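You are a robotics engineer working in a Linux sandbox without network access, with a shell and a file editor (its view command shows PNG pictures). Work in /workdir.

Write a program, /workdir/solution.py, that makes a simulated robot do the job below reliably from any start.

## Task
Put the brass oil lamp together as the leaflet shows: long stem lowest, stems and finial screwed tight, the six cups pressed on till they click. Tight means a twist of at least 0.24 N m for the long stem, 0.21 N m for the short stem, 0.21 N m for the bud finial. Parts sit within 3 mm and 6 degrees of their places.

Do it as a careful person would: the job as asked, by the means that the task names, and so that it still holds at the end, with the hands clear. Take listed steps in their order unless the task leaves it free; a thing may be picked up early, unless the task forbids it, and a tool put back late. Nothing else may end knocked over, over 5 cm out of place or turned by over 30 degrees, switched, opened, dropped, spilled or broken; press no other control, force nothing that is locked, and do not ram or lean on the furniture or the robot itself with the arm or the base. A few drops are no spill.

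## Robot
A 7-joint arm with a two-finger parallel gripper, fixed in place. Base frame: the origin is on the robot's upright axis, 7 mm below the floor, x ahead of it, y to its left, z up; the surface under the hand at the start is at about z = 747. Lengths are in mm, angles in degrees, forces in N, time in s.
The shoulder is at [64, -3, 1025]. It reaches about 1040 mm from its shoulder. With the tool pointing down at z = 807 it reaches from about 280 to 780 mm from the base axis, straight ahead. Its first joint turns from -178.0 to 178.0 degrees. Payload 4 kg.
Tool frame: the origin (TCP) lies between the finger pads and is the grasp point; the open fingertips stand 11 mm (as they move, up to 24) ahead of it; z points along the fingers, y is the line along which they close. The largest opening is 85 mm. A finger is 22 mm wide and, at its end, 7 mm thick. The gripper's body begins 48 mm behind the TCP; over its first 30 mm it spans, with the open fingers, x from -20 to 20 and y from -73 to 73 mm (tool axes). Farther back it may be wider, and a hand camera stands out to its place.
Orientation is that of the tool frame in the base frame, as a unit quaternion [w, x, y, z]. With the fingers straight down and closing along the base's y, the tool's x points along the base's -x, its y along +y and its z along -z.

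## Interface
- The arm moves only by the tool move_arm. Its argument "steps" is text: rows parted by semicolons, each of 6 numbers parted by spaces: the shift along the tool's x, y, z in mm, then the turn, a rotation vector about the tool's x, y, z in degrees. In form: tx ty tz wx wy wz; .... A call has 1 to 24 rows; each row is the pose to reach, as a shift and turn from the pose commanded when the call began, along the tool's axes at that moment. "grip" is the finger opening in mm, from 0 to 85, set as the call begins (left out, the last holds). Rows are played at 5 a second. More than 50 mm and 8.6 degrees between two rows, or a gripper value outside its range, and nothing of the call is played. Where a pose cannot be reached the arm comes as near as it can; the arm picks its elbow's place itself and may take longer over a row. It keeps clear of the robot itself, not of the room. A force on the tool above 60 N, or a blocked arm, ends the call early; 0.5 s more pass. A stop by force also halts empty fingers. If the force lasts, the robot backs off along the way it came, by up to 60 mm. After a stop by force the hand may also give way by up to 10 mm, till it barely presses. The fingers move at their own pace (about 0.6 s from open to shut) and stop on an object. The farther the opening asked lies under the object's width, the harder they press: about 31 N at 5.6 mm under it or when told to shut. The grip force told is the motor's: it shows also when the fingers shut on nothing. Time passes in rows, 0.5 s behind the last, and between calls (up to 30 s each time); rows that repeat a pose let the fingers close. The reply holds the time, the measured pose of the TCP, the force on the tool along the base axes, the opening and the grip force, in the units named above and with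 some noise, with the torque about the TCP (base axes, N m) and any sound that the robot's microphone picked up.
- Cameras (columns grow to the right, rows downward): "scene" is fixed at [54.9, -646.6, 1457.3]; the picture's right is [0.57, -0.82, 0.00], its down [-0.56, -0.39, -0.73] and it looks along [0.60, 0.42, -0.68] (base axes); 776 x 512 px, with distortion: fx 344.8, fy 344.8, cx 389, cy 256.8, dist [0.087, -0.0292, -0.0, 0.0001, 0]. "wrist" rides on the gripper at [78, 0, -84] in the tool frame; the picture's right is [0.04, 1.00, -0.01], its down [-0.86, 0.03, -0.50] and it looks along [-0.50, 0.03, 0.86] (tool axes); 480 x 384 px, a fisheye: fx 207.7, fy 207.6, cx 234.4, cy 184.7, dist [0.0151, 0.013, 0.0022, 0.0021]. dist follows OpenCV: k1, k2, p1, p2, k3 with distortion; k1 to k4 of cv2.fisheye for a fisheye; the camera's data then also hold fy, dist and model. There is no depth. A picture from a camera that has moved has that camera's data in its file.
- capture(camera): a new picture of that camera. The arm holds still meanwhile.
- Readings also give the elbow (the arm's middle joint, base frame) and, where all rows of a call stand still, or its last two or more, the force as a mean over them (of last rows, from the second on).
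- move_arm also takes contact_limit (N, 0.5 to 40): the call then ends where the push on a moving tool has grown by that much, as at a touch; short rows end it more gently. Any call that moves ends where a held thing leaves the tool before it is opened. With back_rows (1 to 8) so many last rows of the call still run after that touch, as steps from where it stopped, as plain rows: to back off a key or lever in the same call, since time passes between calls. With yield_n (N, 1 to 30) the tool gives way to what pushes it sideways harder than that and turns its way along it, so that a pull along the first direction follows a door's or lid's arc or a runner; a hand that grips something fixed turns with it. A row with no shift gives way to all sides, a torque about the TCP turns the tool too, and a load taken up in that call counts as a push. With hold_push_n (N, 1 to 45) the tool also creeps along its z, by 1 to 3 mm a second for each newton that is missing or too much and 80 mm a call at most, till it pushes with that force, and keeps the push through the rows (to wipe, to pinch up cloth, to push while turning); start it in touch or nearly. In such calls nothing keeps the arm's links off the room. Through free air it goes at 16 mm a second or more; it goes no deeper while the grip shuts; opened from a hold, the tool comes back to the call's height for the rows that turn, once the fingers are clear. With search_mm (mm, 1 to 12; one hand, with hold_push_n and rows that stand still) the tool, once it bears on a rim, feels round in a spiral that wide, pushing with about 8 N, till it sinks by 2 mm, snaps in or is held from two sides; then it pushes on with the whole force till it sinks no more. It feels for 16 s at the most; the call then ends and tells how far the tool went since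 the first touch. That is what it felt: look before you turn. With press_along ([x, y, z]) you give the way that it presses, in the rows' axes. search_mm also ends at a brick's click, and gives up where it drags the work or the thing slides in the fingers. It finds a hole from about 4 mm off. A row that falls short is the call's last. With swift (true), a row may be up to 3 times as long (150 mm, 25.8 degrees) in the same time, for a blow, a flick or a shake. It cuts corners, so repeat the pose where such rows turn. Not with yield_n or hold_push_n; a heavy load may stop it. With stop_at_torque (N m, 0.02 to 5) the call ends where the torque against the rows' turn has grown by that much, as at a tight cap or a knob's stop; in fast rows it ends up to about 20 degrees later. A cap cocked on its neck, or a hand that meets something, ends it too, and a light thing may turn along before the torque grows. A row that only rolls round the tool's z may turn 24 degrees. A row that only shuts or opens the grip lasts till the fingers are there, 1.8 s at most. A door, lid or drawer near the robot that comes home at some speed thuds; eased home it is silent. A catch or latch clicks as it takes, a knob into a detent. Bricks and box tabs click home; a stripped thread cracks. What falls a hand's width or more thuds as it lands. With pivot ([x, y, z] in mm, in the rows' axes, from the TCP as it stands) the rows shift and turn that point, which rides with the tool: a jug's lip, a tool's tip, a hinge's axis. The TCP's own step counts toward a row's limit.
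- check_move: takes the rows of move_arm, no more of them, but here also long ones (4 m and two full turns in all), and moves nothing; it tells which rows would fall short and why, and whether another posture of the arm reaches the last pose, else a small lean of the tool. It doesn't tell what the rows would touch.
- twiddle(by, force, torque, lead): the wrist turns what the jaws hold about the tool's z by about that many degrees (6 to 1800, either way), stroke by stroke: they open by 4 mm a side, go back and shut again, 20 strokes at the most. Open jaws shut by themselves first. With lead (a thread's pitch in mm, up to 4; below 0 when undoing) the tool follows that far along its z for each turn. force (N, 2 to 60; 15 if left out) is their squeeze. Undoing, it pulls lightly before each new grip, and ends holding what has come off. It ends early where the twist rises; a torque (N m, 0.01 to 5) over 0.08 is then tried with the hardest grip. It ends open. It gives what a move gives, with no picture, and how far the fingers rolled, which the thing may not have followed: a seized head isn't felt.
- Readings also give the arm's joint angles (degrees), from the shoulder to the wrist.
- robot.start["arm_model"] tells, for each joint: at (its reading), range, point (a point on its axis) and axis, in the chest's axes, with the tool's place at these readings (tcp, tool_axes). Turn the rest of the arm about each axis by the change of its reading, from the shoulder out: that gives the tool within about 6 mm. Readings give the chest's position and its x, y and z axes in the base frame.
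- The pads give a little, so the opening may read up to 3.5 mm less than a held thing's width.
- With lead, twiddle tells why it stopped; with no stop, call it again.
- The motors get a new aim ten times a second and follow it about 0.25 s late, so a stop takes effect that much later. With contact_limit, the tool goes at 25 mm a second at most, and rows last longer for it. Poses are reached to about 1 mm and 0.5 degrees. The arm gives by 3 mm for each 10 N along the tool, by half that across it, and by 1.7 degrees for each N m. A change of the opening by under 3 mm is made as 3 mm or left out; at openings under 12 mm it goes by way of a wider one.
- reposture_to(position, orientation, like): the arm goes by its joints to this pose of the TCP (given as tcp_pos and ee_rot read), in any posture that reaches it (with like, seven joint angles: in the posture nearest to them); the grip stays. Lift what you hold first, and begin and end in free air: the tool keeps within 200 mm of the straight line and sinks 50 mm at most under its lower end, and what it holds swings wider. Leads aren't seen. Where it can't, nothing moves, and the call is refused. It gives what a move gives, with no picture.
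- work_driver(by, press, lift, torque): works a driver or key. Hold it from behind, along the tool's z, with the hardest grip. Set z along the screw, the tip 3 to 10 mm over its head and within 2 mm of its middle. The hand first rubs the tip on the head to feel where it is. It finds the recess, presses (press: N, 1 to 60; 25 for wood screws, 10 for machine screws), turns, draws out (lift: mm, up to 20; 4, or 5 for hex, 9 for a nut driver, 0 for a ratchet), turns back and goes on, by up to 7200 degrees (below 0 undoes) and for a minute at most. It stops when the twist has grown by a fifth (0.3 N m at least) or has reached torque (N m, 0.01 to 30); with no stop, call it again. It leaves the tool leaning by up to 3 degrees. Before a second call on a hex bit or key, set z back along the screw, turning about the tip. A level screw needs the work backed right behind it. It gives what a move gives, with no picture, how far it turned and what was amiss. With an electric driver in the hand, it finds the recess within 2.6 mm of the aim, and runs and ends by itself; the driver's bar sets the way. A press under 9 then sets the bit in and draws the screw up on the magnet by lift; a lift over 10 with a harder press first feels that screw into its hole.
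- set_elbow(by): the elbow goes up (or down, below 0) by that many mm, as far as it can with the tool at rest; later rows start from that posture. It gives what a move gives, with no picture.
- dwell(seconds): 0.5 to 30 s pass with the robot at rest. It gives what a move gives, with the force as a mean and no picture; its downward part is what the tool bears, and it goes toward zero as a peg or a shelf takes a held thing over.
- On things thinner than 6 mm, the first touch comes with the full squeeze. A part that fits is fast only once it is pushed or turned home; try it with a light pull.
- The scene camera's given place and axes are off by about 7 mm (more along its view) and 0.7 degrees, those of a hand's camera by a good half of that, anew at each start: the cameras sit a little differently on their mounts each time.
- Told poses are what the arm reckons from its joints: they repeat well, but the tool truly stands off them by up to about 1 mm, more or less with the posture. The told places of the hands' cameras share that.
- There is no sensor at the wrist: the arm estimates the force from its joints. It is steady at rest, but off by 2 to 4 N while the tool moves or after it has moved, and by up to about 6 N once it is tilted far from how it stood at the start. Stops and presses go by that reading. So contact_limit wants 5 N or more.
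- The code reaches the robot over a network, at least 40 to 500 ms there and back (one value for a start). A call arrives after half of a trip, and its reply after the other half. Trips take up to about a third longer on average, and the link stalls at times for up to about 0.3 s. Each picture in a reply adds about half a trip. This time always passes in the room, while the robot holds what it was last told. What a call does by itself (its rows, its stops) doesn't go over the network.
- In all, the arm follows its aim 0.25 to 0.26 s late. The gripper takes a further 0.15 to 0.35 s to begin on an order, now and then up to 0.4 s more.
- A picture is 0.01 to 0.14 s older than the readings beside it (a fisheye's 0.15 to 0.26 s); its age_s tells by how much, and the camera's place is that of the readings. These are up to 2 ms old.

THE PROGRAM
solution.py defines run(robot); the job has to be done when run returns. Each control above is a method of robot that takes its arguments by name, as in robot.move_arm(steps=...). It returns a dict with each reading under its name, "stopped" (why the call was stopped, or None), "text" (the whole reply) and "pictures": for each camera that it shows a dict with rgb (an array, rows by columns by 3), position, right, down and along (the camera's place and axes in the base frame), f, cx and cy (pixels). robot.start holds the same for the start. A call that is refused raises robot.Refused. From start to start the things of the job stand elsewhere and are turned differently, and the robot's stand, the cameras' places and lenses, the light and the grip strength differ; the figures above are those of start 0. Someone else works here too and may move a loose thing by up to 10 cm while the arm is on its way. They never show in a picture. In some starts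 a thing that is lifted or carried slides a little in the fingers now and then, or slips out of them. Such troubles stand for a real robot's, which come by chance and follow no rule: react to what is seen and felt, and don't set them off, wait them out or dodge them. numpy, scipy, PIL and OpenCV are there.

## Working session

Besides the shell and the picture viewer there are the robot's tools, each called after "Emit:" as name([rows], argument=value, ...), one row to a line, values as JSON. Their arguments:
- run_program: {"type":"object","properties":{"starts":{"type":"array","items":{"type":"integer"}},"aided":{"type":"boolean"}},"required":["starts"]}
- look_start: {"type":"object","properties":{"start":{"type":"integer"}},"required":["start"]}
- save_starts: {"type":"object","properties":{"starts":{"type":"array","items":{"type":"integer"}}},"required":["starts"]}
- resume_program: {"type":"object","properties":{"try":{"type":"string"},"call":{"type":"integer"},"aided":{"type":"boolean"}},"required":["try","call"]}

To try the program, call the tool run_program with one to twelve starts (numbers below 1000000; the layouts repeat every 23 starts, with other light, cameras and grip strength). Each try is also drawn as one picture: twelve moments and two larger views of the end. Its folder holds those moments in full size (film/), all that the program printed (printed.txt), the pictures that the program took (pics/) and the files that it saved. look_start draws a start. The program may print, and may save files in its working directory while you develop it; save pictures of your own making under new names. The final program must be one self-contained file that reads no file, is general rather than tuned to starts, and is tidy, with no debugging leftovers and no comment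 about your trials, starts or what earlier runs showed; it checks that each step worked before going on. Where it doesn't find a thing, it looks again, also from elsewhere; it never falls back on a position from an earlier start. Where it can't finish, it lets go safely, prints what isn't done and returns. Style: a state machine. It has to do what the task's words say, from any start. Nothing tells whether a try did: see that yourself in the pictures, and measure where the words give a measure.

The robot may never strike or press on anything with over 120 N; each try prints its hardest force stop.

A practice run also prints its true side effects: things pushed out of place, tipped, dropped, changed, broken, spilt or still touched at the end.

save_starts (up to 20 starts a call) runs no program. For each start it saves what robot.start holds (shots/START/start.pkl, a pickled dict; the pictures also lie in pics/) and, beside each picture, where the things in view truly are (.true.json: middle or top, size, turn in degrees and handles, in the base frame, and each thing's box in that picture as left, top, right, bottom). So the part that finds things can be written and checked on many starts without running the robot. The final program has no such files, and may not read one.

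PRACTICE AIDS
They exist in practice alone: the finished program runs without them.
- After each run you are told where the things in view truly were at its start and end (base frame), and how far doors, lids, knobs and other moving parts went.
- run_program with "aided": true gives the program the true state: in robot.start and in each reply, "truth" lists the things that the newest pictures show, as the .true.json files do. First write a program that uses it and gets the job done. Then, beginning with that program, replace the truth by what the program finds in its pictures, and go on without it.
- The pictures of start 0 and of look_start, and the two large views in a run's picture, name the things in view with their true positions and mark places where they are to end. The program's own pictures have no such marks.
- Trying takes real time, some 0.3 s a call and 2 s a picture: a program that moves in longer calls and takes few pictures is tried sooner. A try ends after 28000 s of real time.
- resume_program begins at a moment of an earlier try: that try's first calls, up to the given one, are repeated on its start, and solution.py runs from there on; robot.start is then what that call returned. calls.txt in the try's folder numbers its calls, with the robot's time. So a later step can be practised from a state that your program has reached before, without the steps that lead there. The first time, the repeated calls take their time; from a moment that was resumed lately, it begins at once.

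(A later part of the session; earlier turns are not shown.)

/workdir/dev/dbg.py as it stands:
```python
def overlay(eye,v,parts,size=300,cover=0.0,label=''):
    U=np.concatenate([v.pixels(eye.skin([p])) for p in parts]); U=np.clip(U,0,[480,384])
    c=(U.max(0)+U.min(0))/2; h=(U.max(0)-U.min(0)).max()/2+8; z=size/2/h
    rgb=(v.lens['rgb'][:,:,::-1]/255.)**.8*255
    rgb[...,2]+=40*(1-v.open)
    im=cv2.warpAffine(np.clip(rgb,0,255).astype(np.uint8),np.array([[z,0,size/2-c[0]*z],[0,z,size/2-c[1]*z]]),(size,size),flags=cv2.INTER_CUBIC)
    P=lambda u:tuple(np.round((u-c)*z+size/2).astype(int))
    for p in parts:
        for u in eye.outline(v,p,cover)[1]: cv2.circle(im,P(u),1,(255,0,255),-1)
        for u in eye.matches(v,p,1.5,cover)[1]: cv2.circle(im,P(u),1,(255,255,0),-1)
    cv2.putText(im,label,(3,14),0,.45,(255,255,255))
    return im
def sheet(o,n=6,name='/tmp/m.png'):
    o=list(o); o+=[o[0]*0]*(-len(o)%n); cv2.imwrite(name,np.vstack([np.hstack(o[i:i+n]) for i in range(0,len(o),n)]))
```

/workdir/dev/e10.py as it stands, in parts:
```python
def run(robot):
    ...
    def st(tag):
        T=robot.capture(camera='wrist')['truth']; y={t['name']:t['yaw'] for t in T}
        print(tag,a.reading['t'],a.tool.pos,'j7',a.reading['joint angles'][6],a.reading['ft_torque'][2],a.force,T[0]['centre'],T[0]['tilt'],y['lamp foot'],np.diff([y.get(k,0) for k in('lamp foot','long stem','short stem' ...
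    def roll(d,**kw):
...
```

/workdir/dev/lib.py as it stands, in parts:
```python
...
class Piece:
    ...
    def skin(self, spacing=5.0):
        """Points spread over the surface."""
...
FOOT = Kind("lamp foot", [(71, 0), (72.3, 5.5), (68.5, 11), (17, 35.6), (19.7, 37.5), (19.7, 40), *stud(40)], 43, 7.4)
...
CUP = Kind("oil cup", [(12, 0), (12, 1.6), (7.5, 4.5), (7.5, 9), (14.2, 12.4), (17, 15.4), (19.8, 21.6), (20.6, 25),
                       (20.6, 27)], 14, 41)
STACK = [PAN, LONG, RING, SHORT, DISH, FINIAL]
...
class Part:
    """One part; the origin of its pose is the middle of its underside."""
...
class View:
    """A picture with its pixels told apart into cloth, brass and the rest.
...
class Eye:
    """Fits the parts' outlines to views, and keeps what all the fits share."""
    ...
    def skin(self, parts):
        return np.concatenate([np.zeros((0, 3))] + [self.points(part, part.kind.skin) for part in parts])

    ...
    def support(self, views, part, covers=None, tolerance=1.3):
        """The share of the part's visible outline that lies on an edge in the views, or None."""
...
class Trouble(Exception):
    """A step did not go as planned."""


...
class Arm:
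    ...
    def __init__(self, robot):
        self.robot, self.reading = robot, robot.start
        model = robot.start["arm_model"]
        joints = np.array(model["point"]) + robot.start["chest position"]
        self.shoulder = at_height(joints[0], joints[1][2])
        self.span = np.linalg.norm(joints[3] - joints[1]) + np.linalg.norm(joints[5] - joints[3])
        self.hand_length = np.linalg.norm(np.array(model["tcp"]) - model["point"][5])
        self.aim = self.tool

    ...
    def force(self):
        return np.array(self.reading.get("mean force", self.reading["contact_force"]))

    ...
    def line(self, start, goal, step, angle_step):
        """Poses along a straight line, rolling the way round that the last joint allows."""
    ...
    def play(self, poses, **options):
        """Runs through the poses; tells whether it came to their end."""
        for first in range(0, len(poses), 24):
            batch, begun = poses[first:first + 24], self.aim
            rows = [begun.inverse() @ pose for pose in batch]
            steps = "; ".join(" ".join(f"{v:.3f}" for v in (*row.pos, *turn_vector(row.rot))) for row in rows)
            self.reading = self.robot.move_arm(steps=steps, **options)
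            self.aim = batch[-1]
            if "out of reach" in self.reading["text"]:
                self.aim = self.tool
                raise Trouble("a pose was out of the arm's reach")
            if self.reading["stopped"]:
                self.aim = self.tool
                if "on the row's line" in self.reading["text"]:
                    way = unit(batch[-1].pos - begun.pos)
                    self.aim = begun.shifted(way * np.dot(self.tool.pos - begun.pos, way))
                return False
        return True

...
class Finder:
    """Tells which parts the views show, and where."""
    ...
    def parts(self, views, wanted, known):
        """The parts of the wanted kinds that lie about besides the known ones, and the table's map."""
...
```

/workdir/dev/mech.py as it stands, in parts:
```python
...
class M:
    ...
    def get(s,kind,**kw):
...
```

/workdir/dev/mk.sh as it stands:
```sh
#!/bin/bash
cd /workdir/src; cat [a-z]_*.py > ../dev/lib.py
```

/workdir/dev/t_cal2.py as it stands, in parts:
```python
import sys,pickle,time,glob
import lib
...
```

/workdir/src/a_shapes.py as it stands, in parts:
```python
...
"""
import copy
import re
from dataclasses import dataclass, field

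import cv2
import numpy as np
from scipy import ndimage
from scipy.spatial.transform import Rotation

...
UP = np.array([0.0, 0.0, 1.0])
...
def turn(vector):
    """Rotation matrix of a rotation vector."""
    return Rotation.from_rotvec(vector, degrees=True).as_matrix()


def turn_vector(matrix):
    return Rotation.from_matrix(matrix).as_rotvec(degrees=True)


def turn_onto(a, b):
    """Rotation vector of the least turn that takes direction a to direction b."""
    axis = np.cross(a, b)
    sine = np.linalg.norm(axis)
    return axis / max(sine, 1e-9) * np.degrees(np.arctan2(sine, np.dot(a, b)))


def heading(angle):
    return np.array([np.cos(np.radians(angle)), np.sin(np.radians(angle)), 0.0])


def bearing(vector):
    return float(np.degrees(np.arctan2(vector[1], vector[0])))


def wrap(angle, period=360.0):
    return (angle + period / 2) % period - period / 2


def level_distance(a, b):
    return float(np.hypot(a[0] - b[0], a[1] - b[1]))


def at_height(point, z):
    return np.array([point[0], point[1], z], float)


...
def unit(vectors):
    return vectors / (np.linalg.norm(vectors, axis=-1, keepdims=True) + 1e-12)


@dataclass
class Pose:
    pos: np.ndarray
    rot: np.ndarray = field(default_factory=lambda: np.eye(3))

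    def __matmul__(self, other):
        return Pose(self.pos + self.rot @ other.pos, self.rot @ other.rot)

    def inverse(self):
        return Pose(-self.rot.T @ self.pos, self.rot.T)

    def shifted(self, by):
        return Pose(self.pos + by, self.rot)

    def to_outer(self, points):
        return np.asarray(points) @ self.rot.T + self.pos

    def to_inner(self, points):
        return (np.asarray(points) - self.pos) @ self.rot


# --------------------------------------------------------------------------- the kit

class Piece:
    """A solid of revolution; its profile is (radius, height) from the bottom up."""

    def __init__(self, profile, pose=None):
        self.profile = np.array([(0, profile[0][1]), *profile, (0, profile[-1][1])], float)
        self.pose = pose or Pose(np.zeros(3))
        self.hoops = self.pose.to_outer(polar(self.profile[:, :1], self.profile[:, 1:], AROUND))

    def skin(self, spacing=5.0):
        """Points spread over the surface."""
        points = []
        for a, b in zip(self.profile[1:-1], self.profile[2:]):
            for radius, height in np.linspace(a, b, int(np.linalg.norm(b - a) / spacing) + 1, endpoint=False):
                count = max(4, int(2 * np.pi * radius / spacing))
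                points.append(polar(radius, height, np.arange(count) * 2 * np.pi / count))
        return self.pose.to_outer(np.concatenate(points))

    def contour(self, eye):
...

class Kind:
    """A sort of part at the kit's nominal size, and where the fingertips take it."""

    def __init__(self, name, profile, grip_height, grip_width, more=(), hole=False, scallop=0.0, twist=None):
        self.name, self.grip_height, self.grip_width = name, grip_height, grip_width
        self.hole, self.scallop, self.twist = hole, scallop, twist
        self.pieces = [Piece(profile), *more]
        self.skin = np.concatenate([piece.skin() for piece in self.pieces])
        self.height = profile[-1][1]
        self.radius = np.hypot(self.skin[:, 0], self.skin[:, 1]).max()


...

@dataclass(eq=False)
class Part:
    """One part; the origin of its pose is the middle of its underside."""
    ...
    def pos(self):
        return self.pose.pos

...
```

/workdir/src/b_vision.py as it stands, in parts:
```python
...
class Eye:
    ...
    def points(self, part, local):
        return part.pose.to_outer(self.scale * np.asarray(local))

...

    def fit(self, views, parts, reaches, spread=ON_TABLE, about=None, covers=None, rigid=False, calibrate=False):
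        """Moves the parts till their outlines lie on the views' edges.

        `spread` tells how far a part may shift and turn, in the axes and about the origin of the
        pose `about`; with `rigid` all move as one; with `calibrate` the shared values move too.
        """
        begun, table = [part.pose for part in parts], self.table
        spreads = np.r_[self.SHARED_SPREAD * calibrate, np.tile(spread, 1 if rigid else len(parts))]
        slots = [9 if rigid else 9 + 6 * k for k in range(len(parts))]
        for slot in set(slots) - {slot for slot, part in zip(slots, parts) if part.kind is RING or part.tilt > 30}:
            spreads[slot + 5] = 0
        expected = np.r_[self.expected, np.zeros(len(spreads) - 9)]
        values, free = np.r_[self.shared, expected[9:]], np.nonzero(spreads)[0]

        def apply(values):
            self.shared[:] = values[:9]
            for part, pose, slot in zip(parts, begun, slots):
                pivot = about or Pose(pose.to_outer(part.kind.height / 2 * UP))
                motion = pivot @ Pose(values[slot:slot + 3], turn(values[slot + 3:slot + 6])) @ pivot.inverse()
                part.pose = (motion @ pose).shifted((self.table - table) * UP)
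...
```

```bash
cd /workdir; python3 - <<'E'
import json,glob,numpy as np,sys
sys.path.insert(0,'dev')
from lib import *
for k in STACK+[CUP,FOOT]:
    t=np.radians(np.arange(0,181)); P=np.concatenate([p.hoops.reshape(-1,3) for p in k.pieces])
    pr=k.pieces[0].profile; z=np.linspace(0,k.height,200); r=np.interp(z,pr[1:-1,1],pr[1:-1,0]); zs=(r*r*z).sum()/(r*r).sum()
    for zc in (zs,k.skin[:,2].mean(),0.45*k.height):
        h=(P[:,:1]*np.sin(t)-(P[:,2:]-zc)*np.cos(t)).max(0)
        print(k.name,round(zc,1),[(int(i),round(h[i],1)) for i in np.nonzero(h==ndimage.minimum_filter1d(h,9))[0]])
for s in range(23):
    f=glob.glob(f'shots/{s}/pics/*scene*.true.json')[0]
    T=json.load(open(f))
    if isinstance(T,dict): T=T.get('things',T)
    L=[t for t in T if t['name']=='leaflet']
    print(s,[t['name'] for t in T if t['name'] not in [k.name for k in STACK+[CUP,FOOT]]],end=' ')
import pickle
for f in glob.glob('runs/0*/shots.pkl'):
    sh,st=pickle.load(open(f,'rb'))
    for x in sh:
        if len(x)>5:
            L=[t for t in x[5] if t['name']=='leaflet']
            if L: print(f,L,x[5][0]['centre']); break
E
```

```text
drip pan 5.4 [(0, np.float64(5.4)), (180, np.float64(12.6))]
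drip pan 7.3 [(0, np.float64(7.3)), (180, np.float64(10.7))]
drip pan 8.1 [(0, np.float64(8.1)), (180, np.float64(9.9))]
long stem 32.4 [(0, np.float64(32.4)), (87, np.float64(16.3)), (180, np.float64(57.6))]
long stem 34.9 [(0, np.float64(34.9)), (87, np.float64(16.4)), (180, np.float64(55.1))]
long stem 40.5 [(0, np.float64(40.5)), (95, np.float64(16.1)), (180, np.float64(49.5))]
branch ring 9.0 [(0, np.float64(9.7)), (180, np.float64(9.0))]
branch ring 4.0 [(0, np.float64(4.7)), (180, np.float64(14.0))]
branch ring 8.1 [(0, np.float64(8.8)), (180, np.float64(9.9))]
short stem 24.5 [(0, np.float64(24.5)), (90, np.float64(14.5)), (180, np.float64(49.5))]
short stem 26.6 [(0, np.float64(26.6)), (90, np.float64(14.5)), (180, np.float64(47.4))]
short stem 33.3 [(0, np.float64(33.3)), (90, np.float64(14.5)), (180, np.float64(40.7))]
crown dish 7.9 [(0, np.float64(7.9)), (180, np.float64(10.1))]
crown dish 9.8 [(0, np.float64(9.8)), (180, np.float64(8.2))]
crown dish 8.1 [(0, np.float64(8.1)), (180, np.float64(9.9))]
bud finial 19.7 [(0, np.float64(19.7)), (94, np.float64(13.8)), (180, np.float64(36.3))]
bud finial 21.0 [(0, np.float64(21.0)), (94, np.float64(13.7)), (180, np.float64(35.0))]
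bud finial 25.2 [(0, np.float64(25.2)), (94, np.float64(13.4)), (180, np.float64(30.8))]
oil cup 17.8 [(0, np.float64(17.8)), (70, np.float64(17.4)), (180, np.float64(9.2))]
oil cup 17.2 [(0, np.float64(17.2)), (70, np.float64(17.2)), (180, np.float64(9.8))]
oil cup 12.2 [(0, np.float64(12.2)), (70, np.float64(15.4)), (180, np.float64(14.8))]
lamp foot 12.3 [(0, np.float64(12.3)), (139, np.float64(44.5)), (180, np.float64(55.7))]
lamp foot 17.7 [(0, np.float64(17.7)), (139, np.float64(40.4)), (180, np.float64(50.3))]
lamp foot 30.6 [(0, np.float64(30.6)), (139, np.float64(30.7)), (180, np.float64(37.4))]
0 [] 1 [] 2 [] 3 [] 4 [] 5 [] 6 [] 7 [] 8 [] 9 [] 10 [] 11 [] 12 [] 13 [] 14 [] 15 [] 16 [] 17 [] 18 [] 19 [] 20 [] 21 [] 22 [] runs/019_start17/shots.pkl [{'name': 'leaflet', 'centre': [996.0, 132.0, 874.0], 'size': [396.0, 181.0, 250.0], 'yaw': -101.0, 'tilt': 0, 'foot_top_z': [749.0, 999.0]}] [676.0, 136.0, 782.0]
runs/018_start7/shots.pkl [{'name': 'leaflet', 'centre': [634.0, -712.0, 867.0], 'size': [396.0, 182.0, 250.0], 'yaw': -136.0, 'tilt': 0, 'foot_top_z': [742.0, 992.0]}] [408.0, -466.0, 776.0]Traceback (most recent call last):
  File "<stdin>", line 18, in <module>
ValueError: too many values to unpack (expected 2)
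```

```bash
cd /workdir; cp -r src dev/src_v1; python3 - <<'E'
s=open('src/a_shapes.py').read()
a=s.index('class Kind:'); b=s.index('@dataclass(eq=False)\nclass Part')
s=s[:a]+'''@dataclass
class Grip:
    """Where the fingers take a part: its width there, and heights over its underside."""
    width: float
    height: float
    fingertips: float
    floor: float = 2.5


@dataclass(eq=False)
class Kind:
    """A sort of part at the kit's nominal size."""
    name: str
    pieces: list
    grip: Grip
    rests: tuple = ()       # tilts in which it can lie when it is not upright
    hole: bool = False      # slides over a stud
    twist: float = 0.0      # is screwed on, this tight at least
    spokes: bool = False    # its turn about its axis matters
    scallop: float = 0.0    # how far its rim strays from a circle

    def __post_init__(self):
        self.skin = np.concatenate([piece.skin() for piece in self.pieces])
        self.height = max(piece.hoops[..., 2].max() for piece in self.pieces)
        self.radius = np.hypot(self.skin[:, 0], self.skin[:, 1]).max()

    def joined(self, other, pose):
        """The shape of this with the other part put on at that pose."""
        pieces = [Piece(piece.profile[1:-1], pose @ piece.pose) for piece in other.pieces]
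        return Kind("lamp", self.pieces + pieces, self.grip, spokes=self.spokes or other.spokes)


STUD_LENGTH, STUD_RADIUS, PITCH, THREAD_LENGTH = 28.0, 3.7, 1.25, 4.4
PEG_CIRCLE, PEG_FOOT, PEG_TOP = 66.0, 5.5, 13.5


def branches():
    for angle in range(0, 360, 60):
        out = heading(angle)
        yield Piece([(12, 0), (12, PEG_FOOT), (2.5, PEG_FOOT), (2.5, PEG_TOP)], Pose(PEG_CIRCLE * out))
        yield Piece([(9.7, 1.5), (9.7, 3.5)], Pose(37 * out))
        yield Piece([(3.2, 12), (3.2, 55)], Pose(2.8 * UP, turn(90 * heading(angle + 90))))


def stud(shoulder):
    return [(STUD_RADIUS, shoulder), (STUD_RADIUS, shoulder + STUD_LENGTH)]


SOCKET = [(14.3, 0), (14.5, 6), (14.4, 11), (12, 15.5)]
FOOT = Kind("lamp foot", [Piece([(71, 0), (72.3, 5.5), (68.5, 11), (17, 35.6), (19.7, 37.5), (19.7, 40), *stud(40)])],
            Grip(8, 62, 44, 43))
PAN = Kind("drip pan", [Piece([(40, 0), (55, 6.8), (55, 8.8), (12.5, 8.8), (12.5, 18)])],
           Grip(25, 16, 4.5, 4), rests=(180,), hole=True, scallop=1.7)
LONG = Kind("long stem", [Piece([*SOCKET, (9.7, 19.5), (10.6, 21.5), (14.3, 26.3), (16, 32), (16.5, 36), (15, 41.6),
                                 (12, 46.3), (9.5, 51), (14.3, 54), (14.3, 62), *stud(62)])],
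            Grip(33, 35, 28), rests=(90,), twist=0.24)
RING = Kind("branch ring", [Piece([(12.5, 0), (12.5, 18)]), *branches()],
            Grip(25, 16, 7, 6.5), rests=(180,), hole=True, spokes=True)
SHORT = Kind("short stem", [Piece([*SOCKET, (8, 21), (8, 30), (14.3, 32), (14.3, 45.5), *stud(46)])],
             Grip(28, 38, 26), rests=(90,), twist=0.21)
DISH = Kind("crown dish", [Piece([(15.3, 0), (22, 3), (27.5, 10.8), (27.5, 12.2), (12.5, 12.2), (12.5, 18)])],
            Grip(55, 11.5, 2.5), rests=(180,), hole=True, scallop=1.3)
FINIAL = Kind("bud finial", [Piece([*SOCKET, (6, 19), (9, 21.4), (12.1, 26), (13.1, 30), (11.8, 36), (8.7, 41.3),
                                    (4, 48), (1.3, 56)])],
              Grip(28, 24, 3), rests=(94,), twist=0.21)
CUP = Kind("oil cup", [Piece([(12, 0), (12, 1.6), (7.5, 4.5), (7.5, 9), (14.2, 12.4), (17, 15.4), (19.8, 21.6),
                              (20.6, 25), (20.6, 27)])],
           Grip(41, 24, 12), rests=(70, 180))
STACK = [PAN, LONG, RING, SHORT, DISH, FINIAL]
CUP_COUNT = 6


'''+s[b:]
s=s.replace('import copy\nimport re\nfrom dataclasses import dataclass, field\n','from dataclasses import dataclass, field\nfrom enum import Enum, auto\n').replace('from scipy.spatial.transform','from scipy.spatial import cKDTree\nfrom scipy.spatial.transform')
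open('src/a_shapes.py','w').write(s)

s=open('src/b_vision.py').read()
s=s.replace('covers=None, rigid=False, calibrate=False):','covers=None, calibrate=False):')
s=s.replace('pose `about`; with `rigid` all move as one; with','pose `about`; with')
s=s.replace('''np.tile(spread, 1 if rigid else len(parts))]
        slots = [9 if rigid else 9 + 6 * k for k in range(len(parts))]
        for slot in set(slots) - {slot for slot, part in zip(slots, parts) if part.kind is RING or part.tilt > 30}:
            spreads[slot + 5] = 0
''','''np.tile(spread, len(parts))]
        slots = range(9, len(spreads), 6)
        for slot, part in zip(slots, parts):
            spreads[slot + 5] *= part.kind.spokes or 30 < part.tilt < 150
''')
open('src/b_vision.py','w').write(s)
E
cat > src/c_arm.py <<'E'
# --------------------------------------------------------------------------- the arm

FINGERS_DOWN = np.diag([1.0, -1.0, -1.0])


class Trouble(Exception):
    """A step did not go as planned."""


def tool_turn(yaw, lean=0.0):
    """The tool's axes with its camera side to `yaw` and its fingers leaning out that way."""
    return turn(lean * heading(yaw - 90)) @ turn(yaw * UP) @ FINGERS_DOWN


class Arm:
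    """Moves the tool to poses in the base frame, elbow up. `aim` is the commanded pose."""

    LINK_RADIUS = 46.0

    def __init__(self, robot):
        self.robot, self.reading = robot, robot.start
        model = robot.start["arm_model"]
        joints = np.array(model["point"]) + robot.start["chest position"]
        self.shoulder = at_height(joints[0], joints[1][2])
        self.upper_arm, self.forearm = np.linalg.norm(joints[[3, 5]] - joints[[1, 3]], axis=1)
        self.hand_length = np.linalg.norm(np.array(model["tcp"]) - model["point"][5])
        self.aim = self.tool

    @property
    def tool(self):
        w, x, y, z = self.reading["ee_rot"]
        return Pose(np.array(self.reading["tcp_pos"], float), Rotation.from_quat([x, y, z, w]).as_matrix())

    @property
    def opening(self):
        return min(self.reading["opening"], 85.0)

    @property
    def force(self):
        return np.array(self.reading.get("mean force", self.reading["contact_force"]))

    def heard(self, *sounds):
        lines = [line for line in self.reading["text"].splitlines() if line.startswith("heard")]
        return any(sound in line for sound in sounds for line in lines)

    def outward(self, point):
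        return bearing(point - self.shoulder)

    def range_of(self, point):
        return level_distance(point, self.shoulder)

    def wrist(self, pose):
        return pose.pos - self.hand_length * pose.rot[:, 2]

    def elbow(self, pose):
        way = self.wrist(pose) - self.shoulder
        length = np.linalg.norm(way)
        along = min((length ** 2 + self.upper_arm ** 2 - self.forearm ** 2) / (2 * length), self.upper_arm)
        across = unit(UP - way * way[2] / length ** 2)
        return self.shoulder + along * way / length + np.sqrt(self.upper_arm ** 2 - along ** 2) * across

    def reaches(self, pose, spare=14.0):
        wrist = self.wrist(pose)
        return (self.range_of(wrist) > 250 + spare
                and np.linalg.norm(wrist - self.shoulder) < self.upper_arm + self.forearm - spare
                and np.dot(unit(wrist - self.elbow(pose)), pose.rot[:, 2]) > spare / 100 - 0.45)

    def drawn_in(self, pose):
        """The pose, brought toward the robot as far as the arm needs to reach it."""
        while not self.reaches(pose) and self.range_of(pose.pos) > 400:
            pose = pose.shifted(-5 * heading(self.outward(pose.pos)))
        return pose

    def link_clearance(self, pose, points):
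        """Least distance between the forearm and the points."""
        elbow, wrist = self.elbow(pose), self.wrist(pose)
        along = np.clip((points - elbow) @ (wrist - elbow) / self.forearm ** 2, 0, 1)
        gaps = np.linalg.norm(points - elbow - along[:, None] * (wrist - elbow), axis=1)
        return gaps.min(initial=999) - self.LINK_RADIUS

    def coordinates(self, pose):
        """Range, bearing and height of a pose; then its lean and yaw from the outward direction."""
        out = self.outward(pose.pos)
        rot = turn(-out * UP) @ pose.rot
        lean = turn_onto(-UP, rot[:, 2])
        return np.array([self.range_of(pose.pos), out, pose.pos[2], *lean[:2], bearing((turn(-lean) @ rot)[:, 0])])

    def yaw(self, pose):
        return self.coordinates(pose)[5]

    def path(self, goals, step):
        """Poses from the aim by way of the goals, rolling the way round that the last joint allows."""
        here, last_joint, poses = self.coordinates(self.aim), self.reading["joint angles"][6], []
        here[5] = last_joint + wrap(here[5] - last_joint)
        for goal in goals:
            way = self.coordinates(goal) - here
            if abs(here[5] + wrap(way[5])) < max(185, abs(here[5]) + 5):
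                way[5] = wrap(way[5])
            length = np.linalg.norm([way[0], np.radians(way[1]) * (here[0] + max(way[0], 0)), way[2]])
            swing = np.radians(abs(way[1])) * max(np.hypot(*here[3:5]), np.hypot(*(here + way)[3:5]))
            angle = abs(way[1] + way[5]) + np.hypot(*way[3:5]) + swing
            count = int(np.ceil(max(length / step, angle / 8.0, 1)))
            for reach, out, z, lean_x, lean_y, yaw in np.linspace(here, here + way, count + 1)[1:]:
                poses.append(Pose(at_height(self.shoulder + reach * heading(out), z),
                                  turn(out * UP) @ turn([lean_x, lean_y, 0]) @ turn(yaw * UP) @ FINGERS_DOWN))
            here = here + way
            poses += [goal] * int(length > 20)
        return poses

    def play(self, poses, **options):
        """Runs through the poses; tells whether it came to their end."""
        for first in range(0, len(poses), 24):
            batch, begun = poses[first:first + 24], self.aim
            rows = [begun.inverse() @ pose for pose in batch]
            steps = "; ".join(" ".join(f"{v:.3f}" for v in (*row.pos, *turn_vector(row.rot))) for row in rows)
            self.reading = self.robot.move_arm(steps=steps, **options)
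            self.aim, stop = batch[-1], self.reading["stopped"]
            if stop and "on the row's line" in stop:
                way = unit(batch[-1].pos - begun.pos)
                self.aim = begun.shifted(way * np.dot(self.tool.pos - begun.pos, way))
                return False
            if stop or "out of reach" in self.reading["text"]:
                self.aim = self.tool
                if stop and "as was asked" in stop:
                    return False
                raise Trouble(stop or "a pose was out of the arm's reach")
        return True

    def go(self, *goals, step=40.0, **options):
        """Moves through free air by way of the goals, and corrects the aim by the measured pose."""
        self.play(self.path(goals, step), **options)
        tool, aim = self.tool, self.aim
        self.aim = Pose((tool.pos + aim.pos) / 2, turn(turn_vector(tool.rot @ aim.rot.T) / 2) @ aim.rot)

    def settle(self, goal, step=15.0):
        for _ in range(3):
            self.go(goal, step=step)
            if np.linalg.norm((goal.pos - self.tool.pos) * [1, 1, 0.5]) < 0.7:
                return

    def rise(self, by, step=20.0):
        self.go(self.drawn_in(self.aim.shifted(by * UP)), step=step)

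    def lower(self, to, step=2.5, force=7.0):
        """Goes slowly down to that height; tells whether something was touched on the way."""
        return not self.play(self.path([Pose(at_height(self.aim.pos, to), self.aim.rot)], step), contact_limit=force)

    def press(self, force, until=lambda: False):
        """Builds up a push straight down, and steers off the side force that the arm's give makes."""
        for _ in range(14):
            push = self.force
            if push[2] > force - 3 or until():
                return
            depth = np.clip((force - push[2]) / 2, 1, 5)
            shift = 0.1 * push * [1, 1, 0] - depth * (UP + 0.14 * heading(self.outward(self.aim.pos)))
            self.play([self.aim.shifted(shift / 2), self.aim.shifted(shift)])

    def ease(self):
        """Takes all load off the tool by aiming at where it is."""
        self.play(self.path([self.tool], 6.0))

    def grip(self, opening):
        self.play([self.aim] * 2, grip=float(np.clip(opening, 0, 85)))

    def twiddle(self, by, torque):
        """Screws in what is between the jaws; tells whether the twist rose to the torque."""
        self.reading = self.robot.twiddle(by=by, torque=torque, lead=PITCH)
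        self.aim = self.tool
        return "rose to the torque" in (self.reading["stopped"] or "")

    def raise_elbow(self):
        lack = self.elbow(self.tool)[2] - self.reading["elbow"][2]
        if lack > 15:
            self.reading = self.robot.set_elbow(by=float(lack))

    def repose(self, goal):
        x, y, z, w = Rotation.from_matrix(goal.rot).as_quat()
        like = [self.outward(goal.pos), 25, 0, 90, 0, 60, float(self.yaw(goal))]
        self.reading = self.robot.reposture_to(position=goal.pos.tolist(), like=like,
                                               orientation=[float(v) for v in (w, x, y, z)])
        self.aim = self.tool


E
dev/mk.sh; cd dev; sed -i 's/^import sys,/import copy,sys,/' t_cal2.py; python3 t_cal2.py lib 2>&1 | tail -14; sed -i 's/007_/008_/' t_find.py; python3 t_find.py | tail
```

```text
lib
start10 dz 0.1 ds 0.7 err [0.55 0.58] [0.33 0.68] [-4.72  2.09  4.74 -0.48  0.05 -0.11 -0.04] {'hole': 0.34, 'oil cup': 0.34, 'lamp foot': 0.24}
      drip[-0.7 -1.6] short[0.  1.2]
start11 dz 1.6 ds 0.4 err [-0.25  0.39] [0.62 0.49] [  2.3   -0.34 -13.03   0.38   0.1    0.09  -0.04] {'hole': 0.63, 'oil cup': 0.31, 'lamp foot': 0.32}
      drip[-1.4  1.2] bud[ 1.4 -0.6]
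start17 dz 1.0 ds 0.5 err [-0.92 -0.02] [0.5  0.56] [ 0.45 -2.46 -7.17  0.27  0.03  0.12  0.08] {'oil cup': 0.28, 'lamp foot': 0.39, 'hole': 0.57}
      short[1.  1.9]
start20 dz 0.9 ds 0.3 err [-0.15  0.32] [0.35 0.4 ] [ 0.69  2.02 -1.39 -0.04 -0.03  0.19 -0.01] {'oil cup': 0.62, 'lamp foot': 0.34, 'hole': 0.48}
      crown[0.6 0.9]
start6/ dz 1.2 ds 0.6 err [0.06 0.31] [0.31 0.62] [ 3.49  1.49  2.58  0.04  0.23 -0.03 -0.01] {'lamp foot': 0.33, 'hole': 0.25, 'oil cup': 0.28}
      drip[ 0.2 -1.6] crown[0.  1.1]
start8/ dz 0.7 ds 0.8 err [-0.7   0.05] [0.46 0.49] [ 2.81 -0.25 -1.45  0.02 -0.12  0.04 -0.11] {'lamp foot': 0.57, 'hole': 0.42, 'oil cup': 0.43}
      drip[-0.4 -1. ]
start10 12 12 dz 0.2 0.1 ds 0.6 maxerr 1.5 minsup 0.83 wrong (0.64, 'short stem') [-4.74  2.13  4.75 -0.47  0.05 -0.11 -0.04] 12.3s
start11 12 12 dz 1.2 1.6 ds 0.3 maxerr 1.4 minsup 0.87 wrong (0.65, 'short stem') [  2.3   -0.37 -13.04   0.38   0.1    0.08  -0.04] 12.3s
start17 12 12 dz 0.6 1.0 ds 0.4 maxerr 1.7 minsup 0.83 wrong (0.69, 'short stem') [ 0.48 -2.46 -7.17  0.27  0.03  0.12  0.07] 11.8s
start20 12 12 dz 0.7 0.9 ds 0.3 maxerr 1.1 minsup 0.75 wrong (0.72, 'short stem') [ 0.7   2.02 -1.37 -0.04 -0.03  0.19 -0.01] 11.0s
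start6/ 11 11 dz 0.9 1.1 ds 0.8 maxerr 1.4 minsup 0.85 wrong (0.67, 'short stem') [ 3.48  1.48  2.7   0.05  0.24 -0.03 -0.05] 12.1s
start8/ 12 12 dz 0.5 0.6 ds 0.3 maxerr 1.3 minsup 0.80 wrong (0.67, 'short stem') [ 2.88 -0.31 -1.4   0.01 -0.13  0.04 -0.11] 10.7s
```

```bash
cd /workdir/dev; cat > t1.py <<'E'
import sys,pickle,time,glob
from lib import *
exec(open('dbg.py').read())
shots,st=pickle.load(open('../runs/008_start6/shots.pkl','rb')); T=st['truth']
eye=Eye(745.); V=[View(p,eye.seat,Pose(a,b),c) for p,a,b,c in shots]; F=Finder(eye)
foot=F.foot(V); found,tm=F.parts(V,STACK+[CUP]*6,[foot])
print([p.kind.name for p in found])
K={k.name:k for k in STACK}
o=[]
for t in T:
    if t['name'] in K and t['name'] not in [p.kind.name for p in found]:
        p=Part(K[t['name']],Pose(at_height(t['centre'],eye.table),turn(t['yaw']*UP)))
        print([(round(s,2),q.kind.name,np.round(q.pos-p.pos)) for s,q in F.rated if level_distance(p.pos,q.pos)<60])
        for v in V[:8]:
            if eye.support([v],p) is not None: o.append(overlay(eye,v,[p],label='%.2f'%eye.support([v],p)))
o.append(cv2.resize((np.dstack([tm.paper*1.,tm.cloth*.4+tm.table*.2,tm.brass])*255).astype(np.uint8)[::-1,::-1],(300,300),interpolation=cv2.INTER_AREA))
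sheet(o,4)
E
python3 t1.py
```

```text
['drip pan', 'crown dish', 'branch ring', 'oil cup', 'oil cup', 'oil cup', 'oil cup', 'long stem', 'oil cup', 'bud finial', 'short stem']
```

View /tmp/m.png

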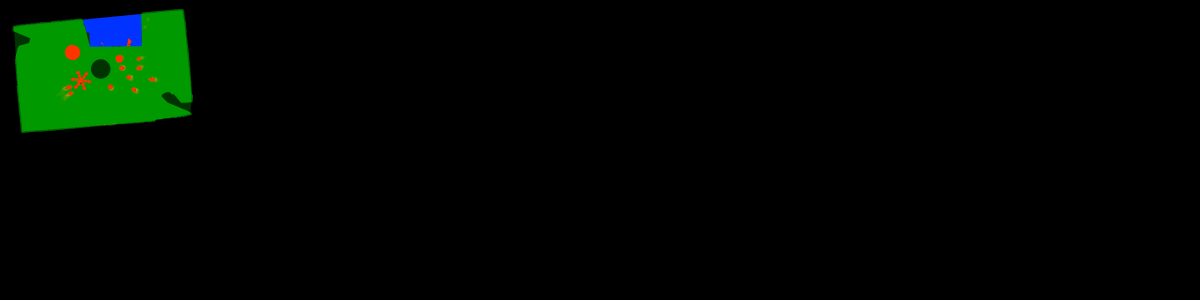

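```bash
cd /workdir/dev; python3 - <<'E'
s=open('t1.py').read()
s=s.replace("K={k.name:k for k in STACK}","K={k.name:k for k in STACK+[CUP]}").replace("t['name'] not in [p.kind.name for p in found]","min(level_distance(p.pos,t['centre']) for p in found)>9").replace('V[:8]','V').replace('sheet(o,4)','sheet(o,5)')
open('t1.py','w').write(s)
E
python3 t1.py
```

```text
['drip pan', 'crown dish', 'branch ring', 'oil cup', 'oil cup', 'oil cup', 'oil cup', 'long stem', 'oil cup', 'bud finial', 'short stem']
[(0.15, 'long stem', array([-1.,  2.,  0.])), (0.19, 'short stem', array([-1.,  2.,  0.])), (0.39, 'crown dish', array([-3., -7.,  0.])), (0.28, 'bud finial', array([-1.,  0.,  0.])), (0.7, 'oil cup', array([1., 1., 0.]))]
```

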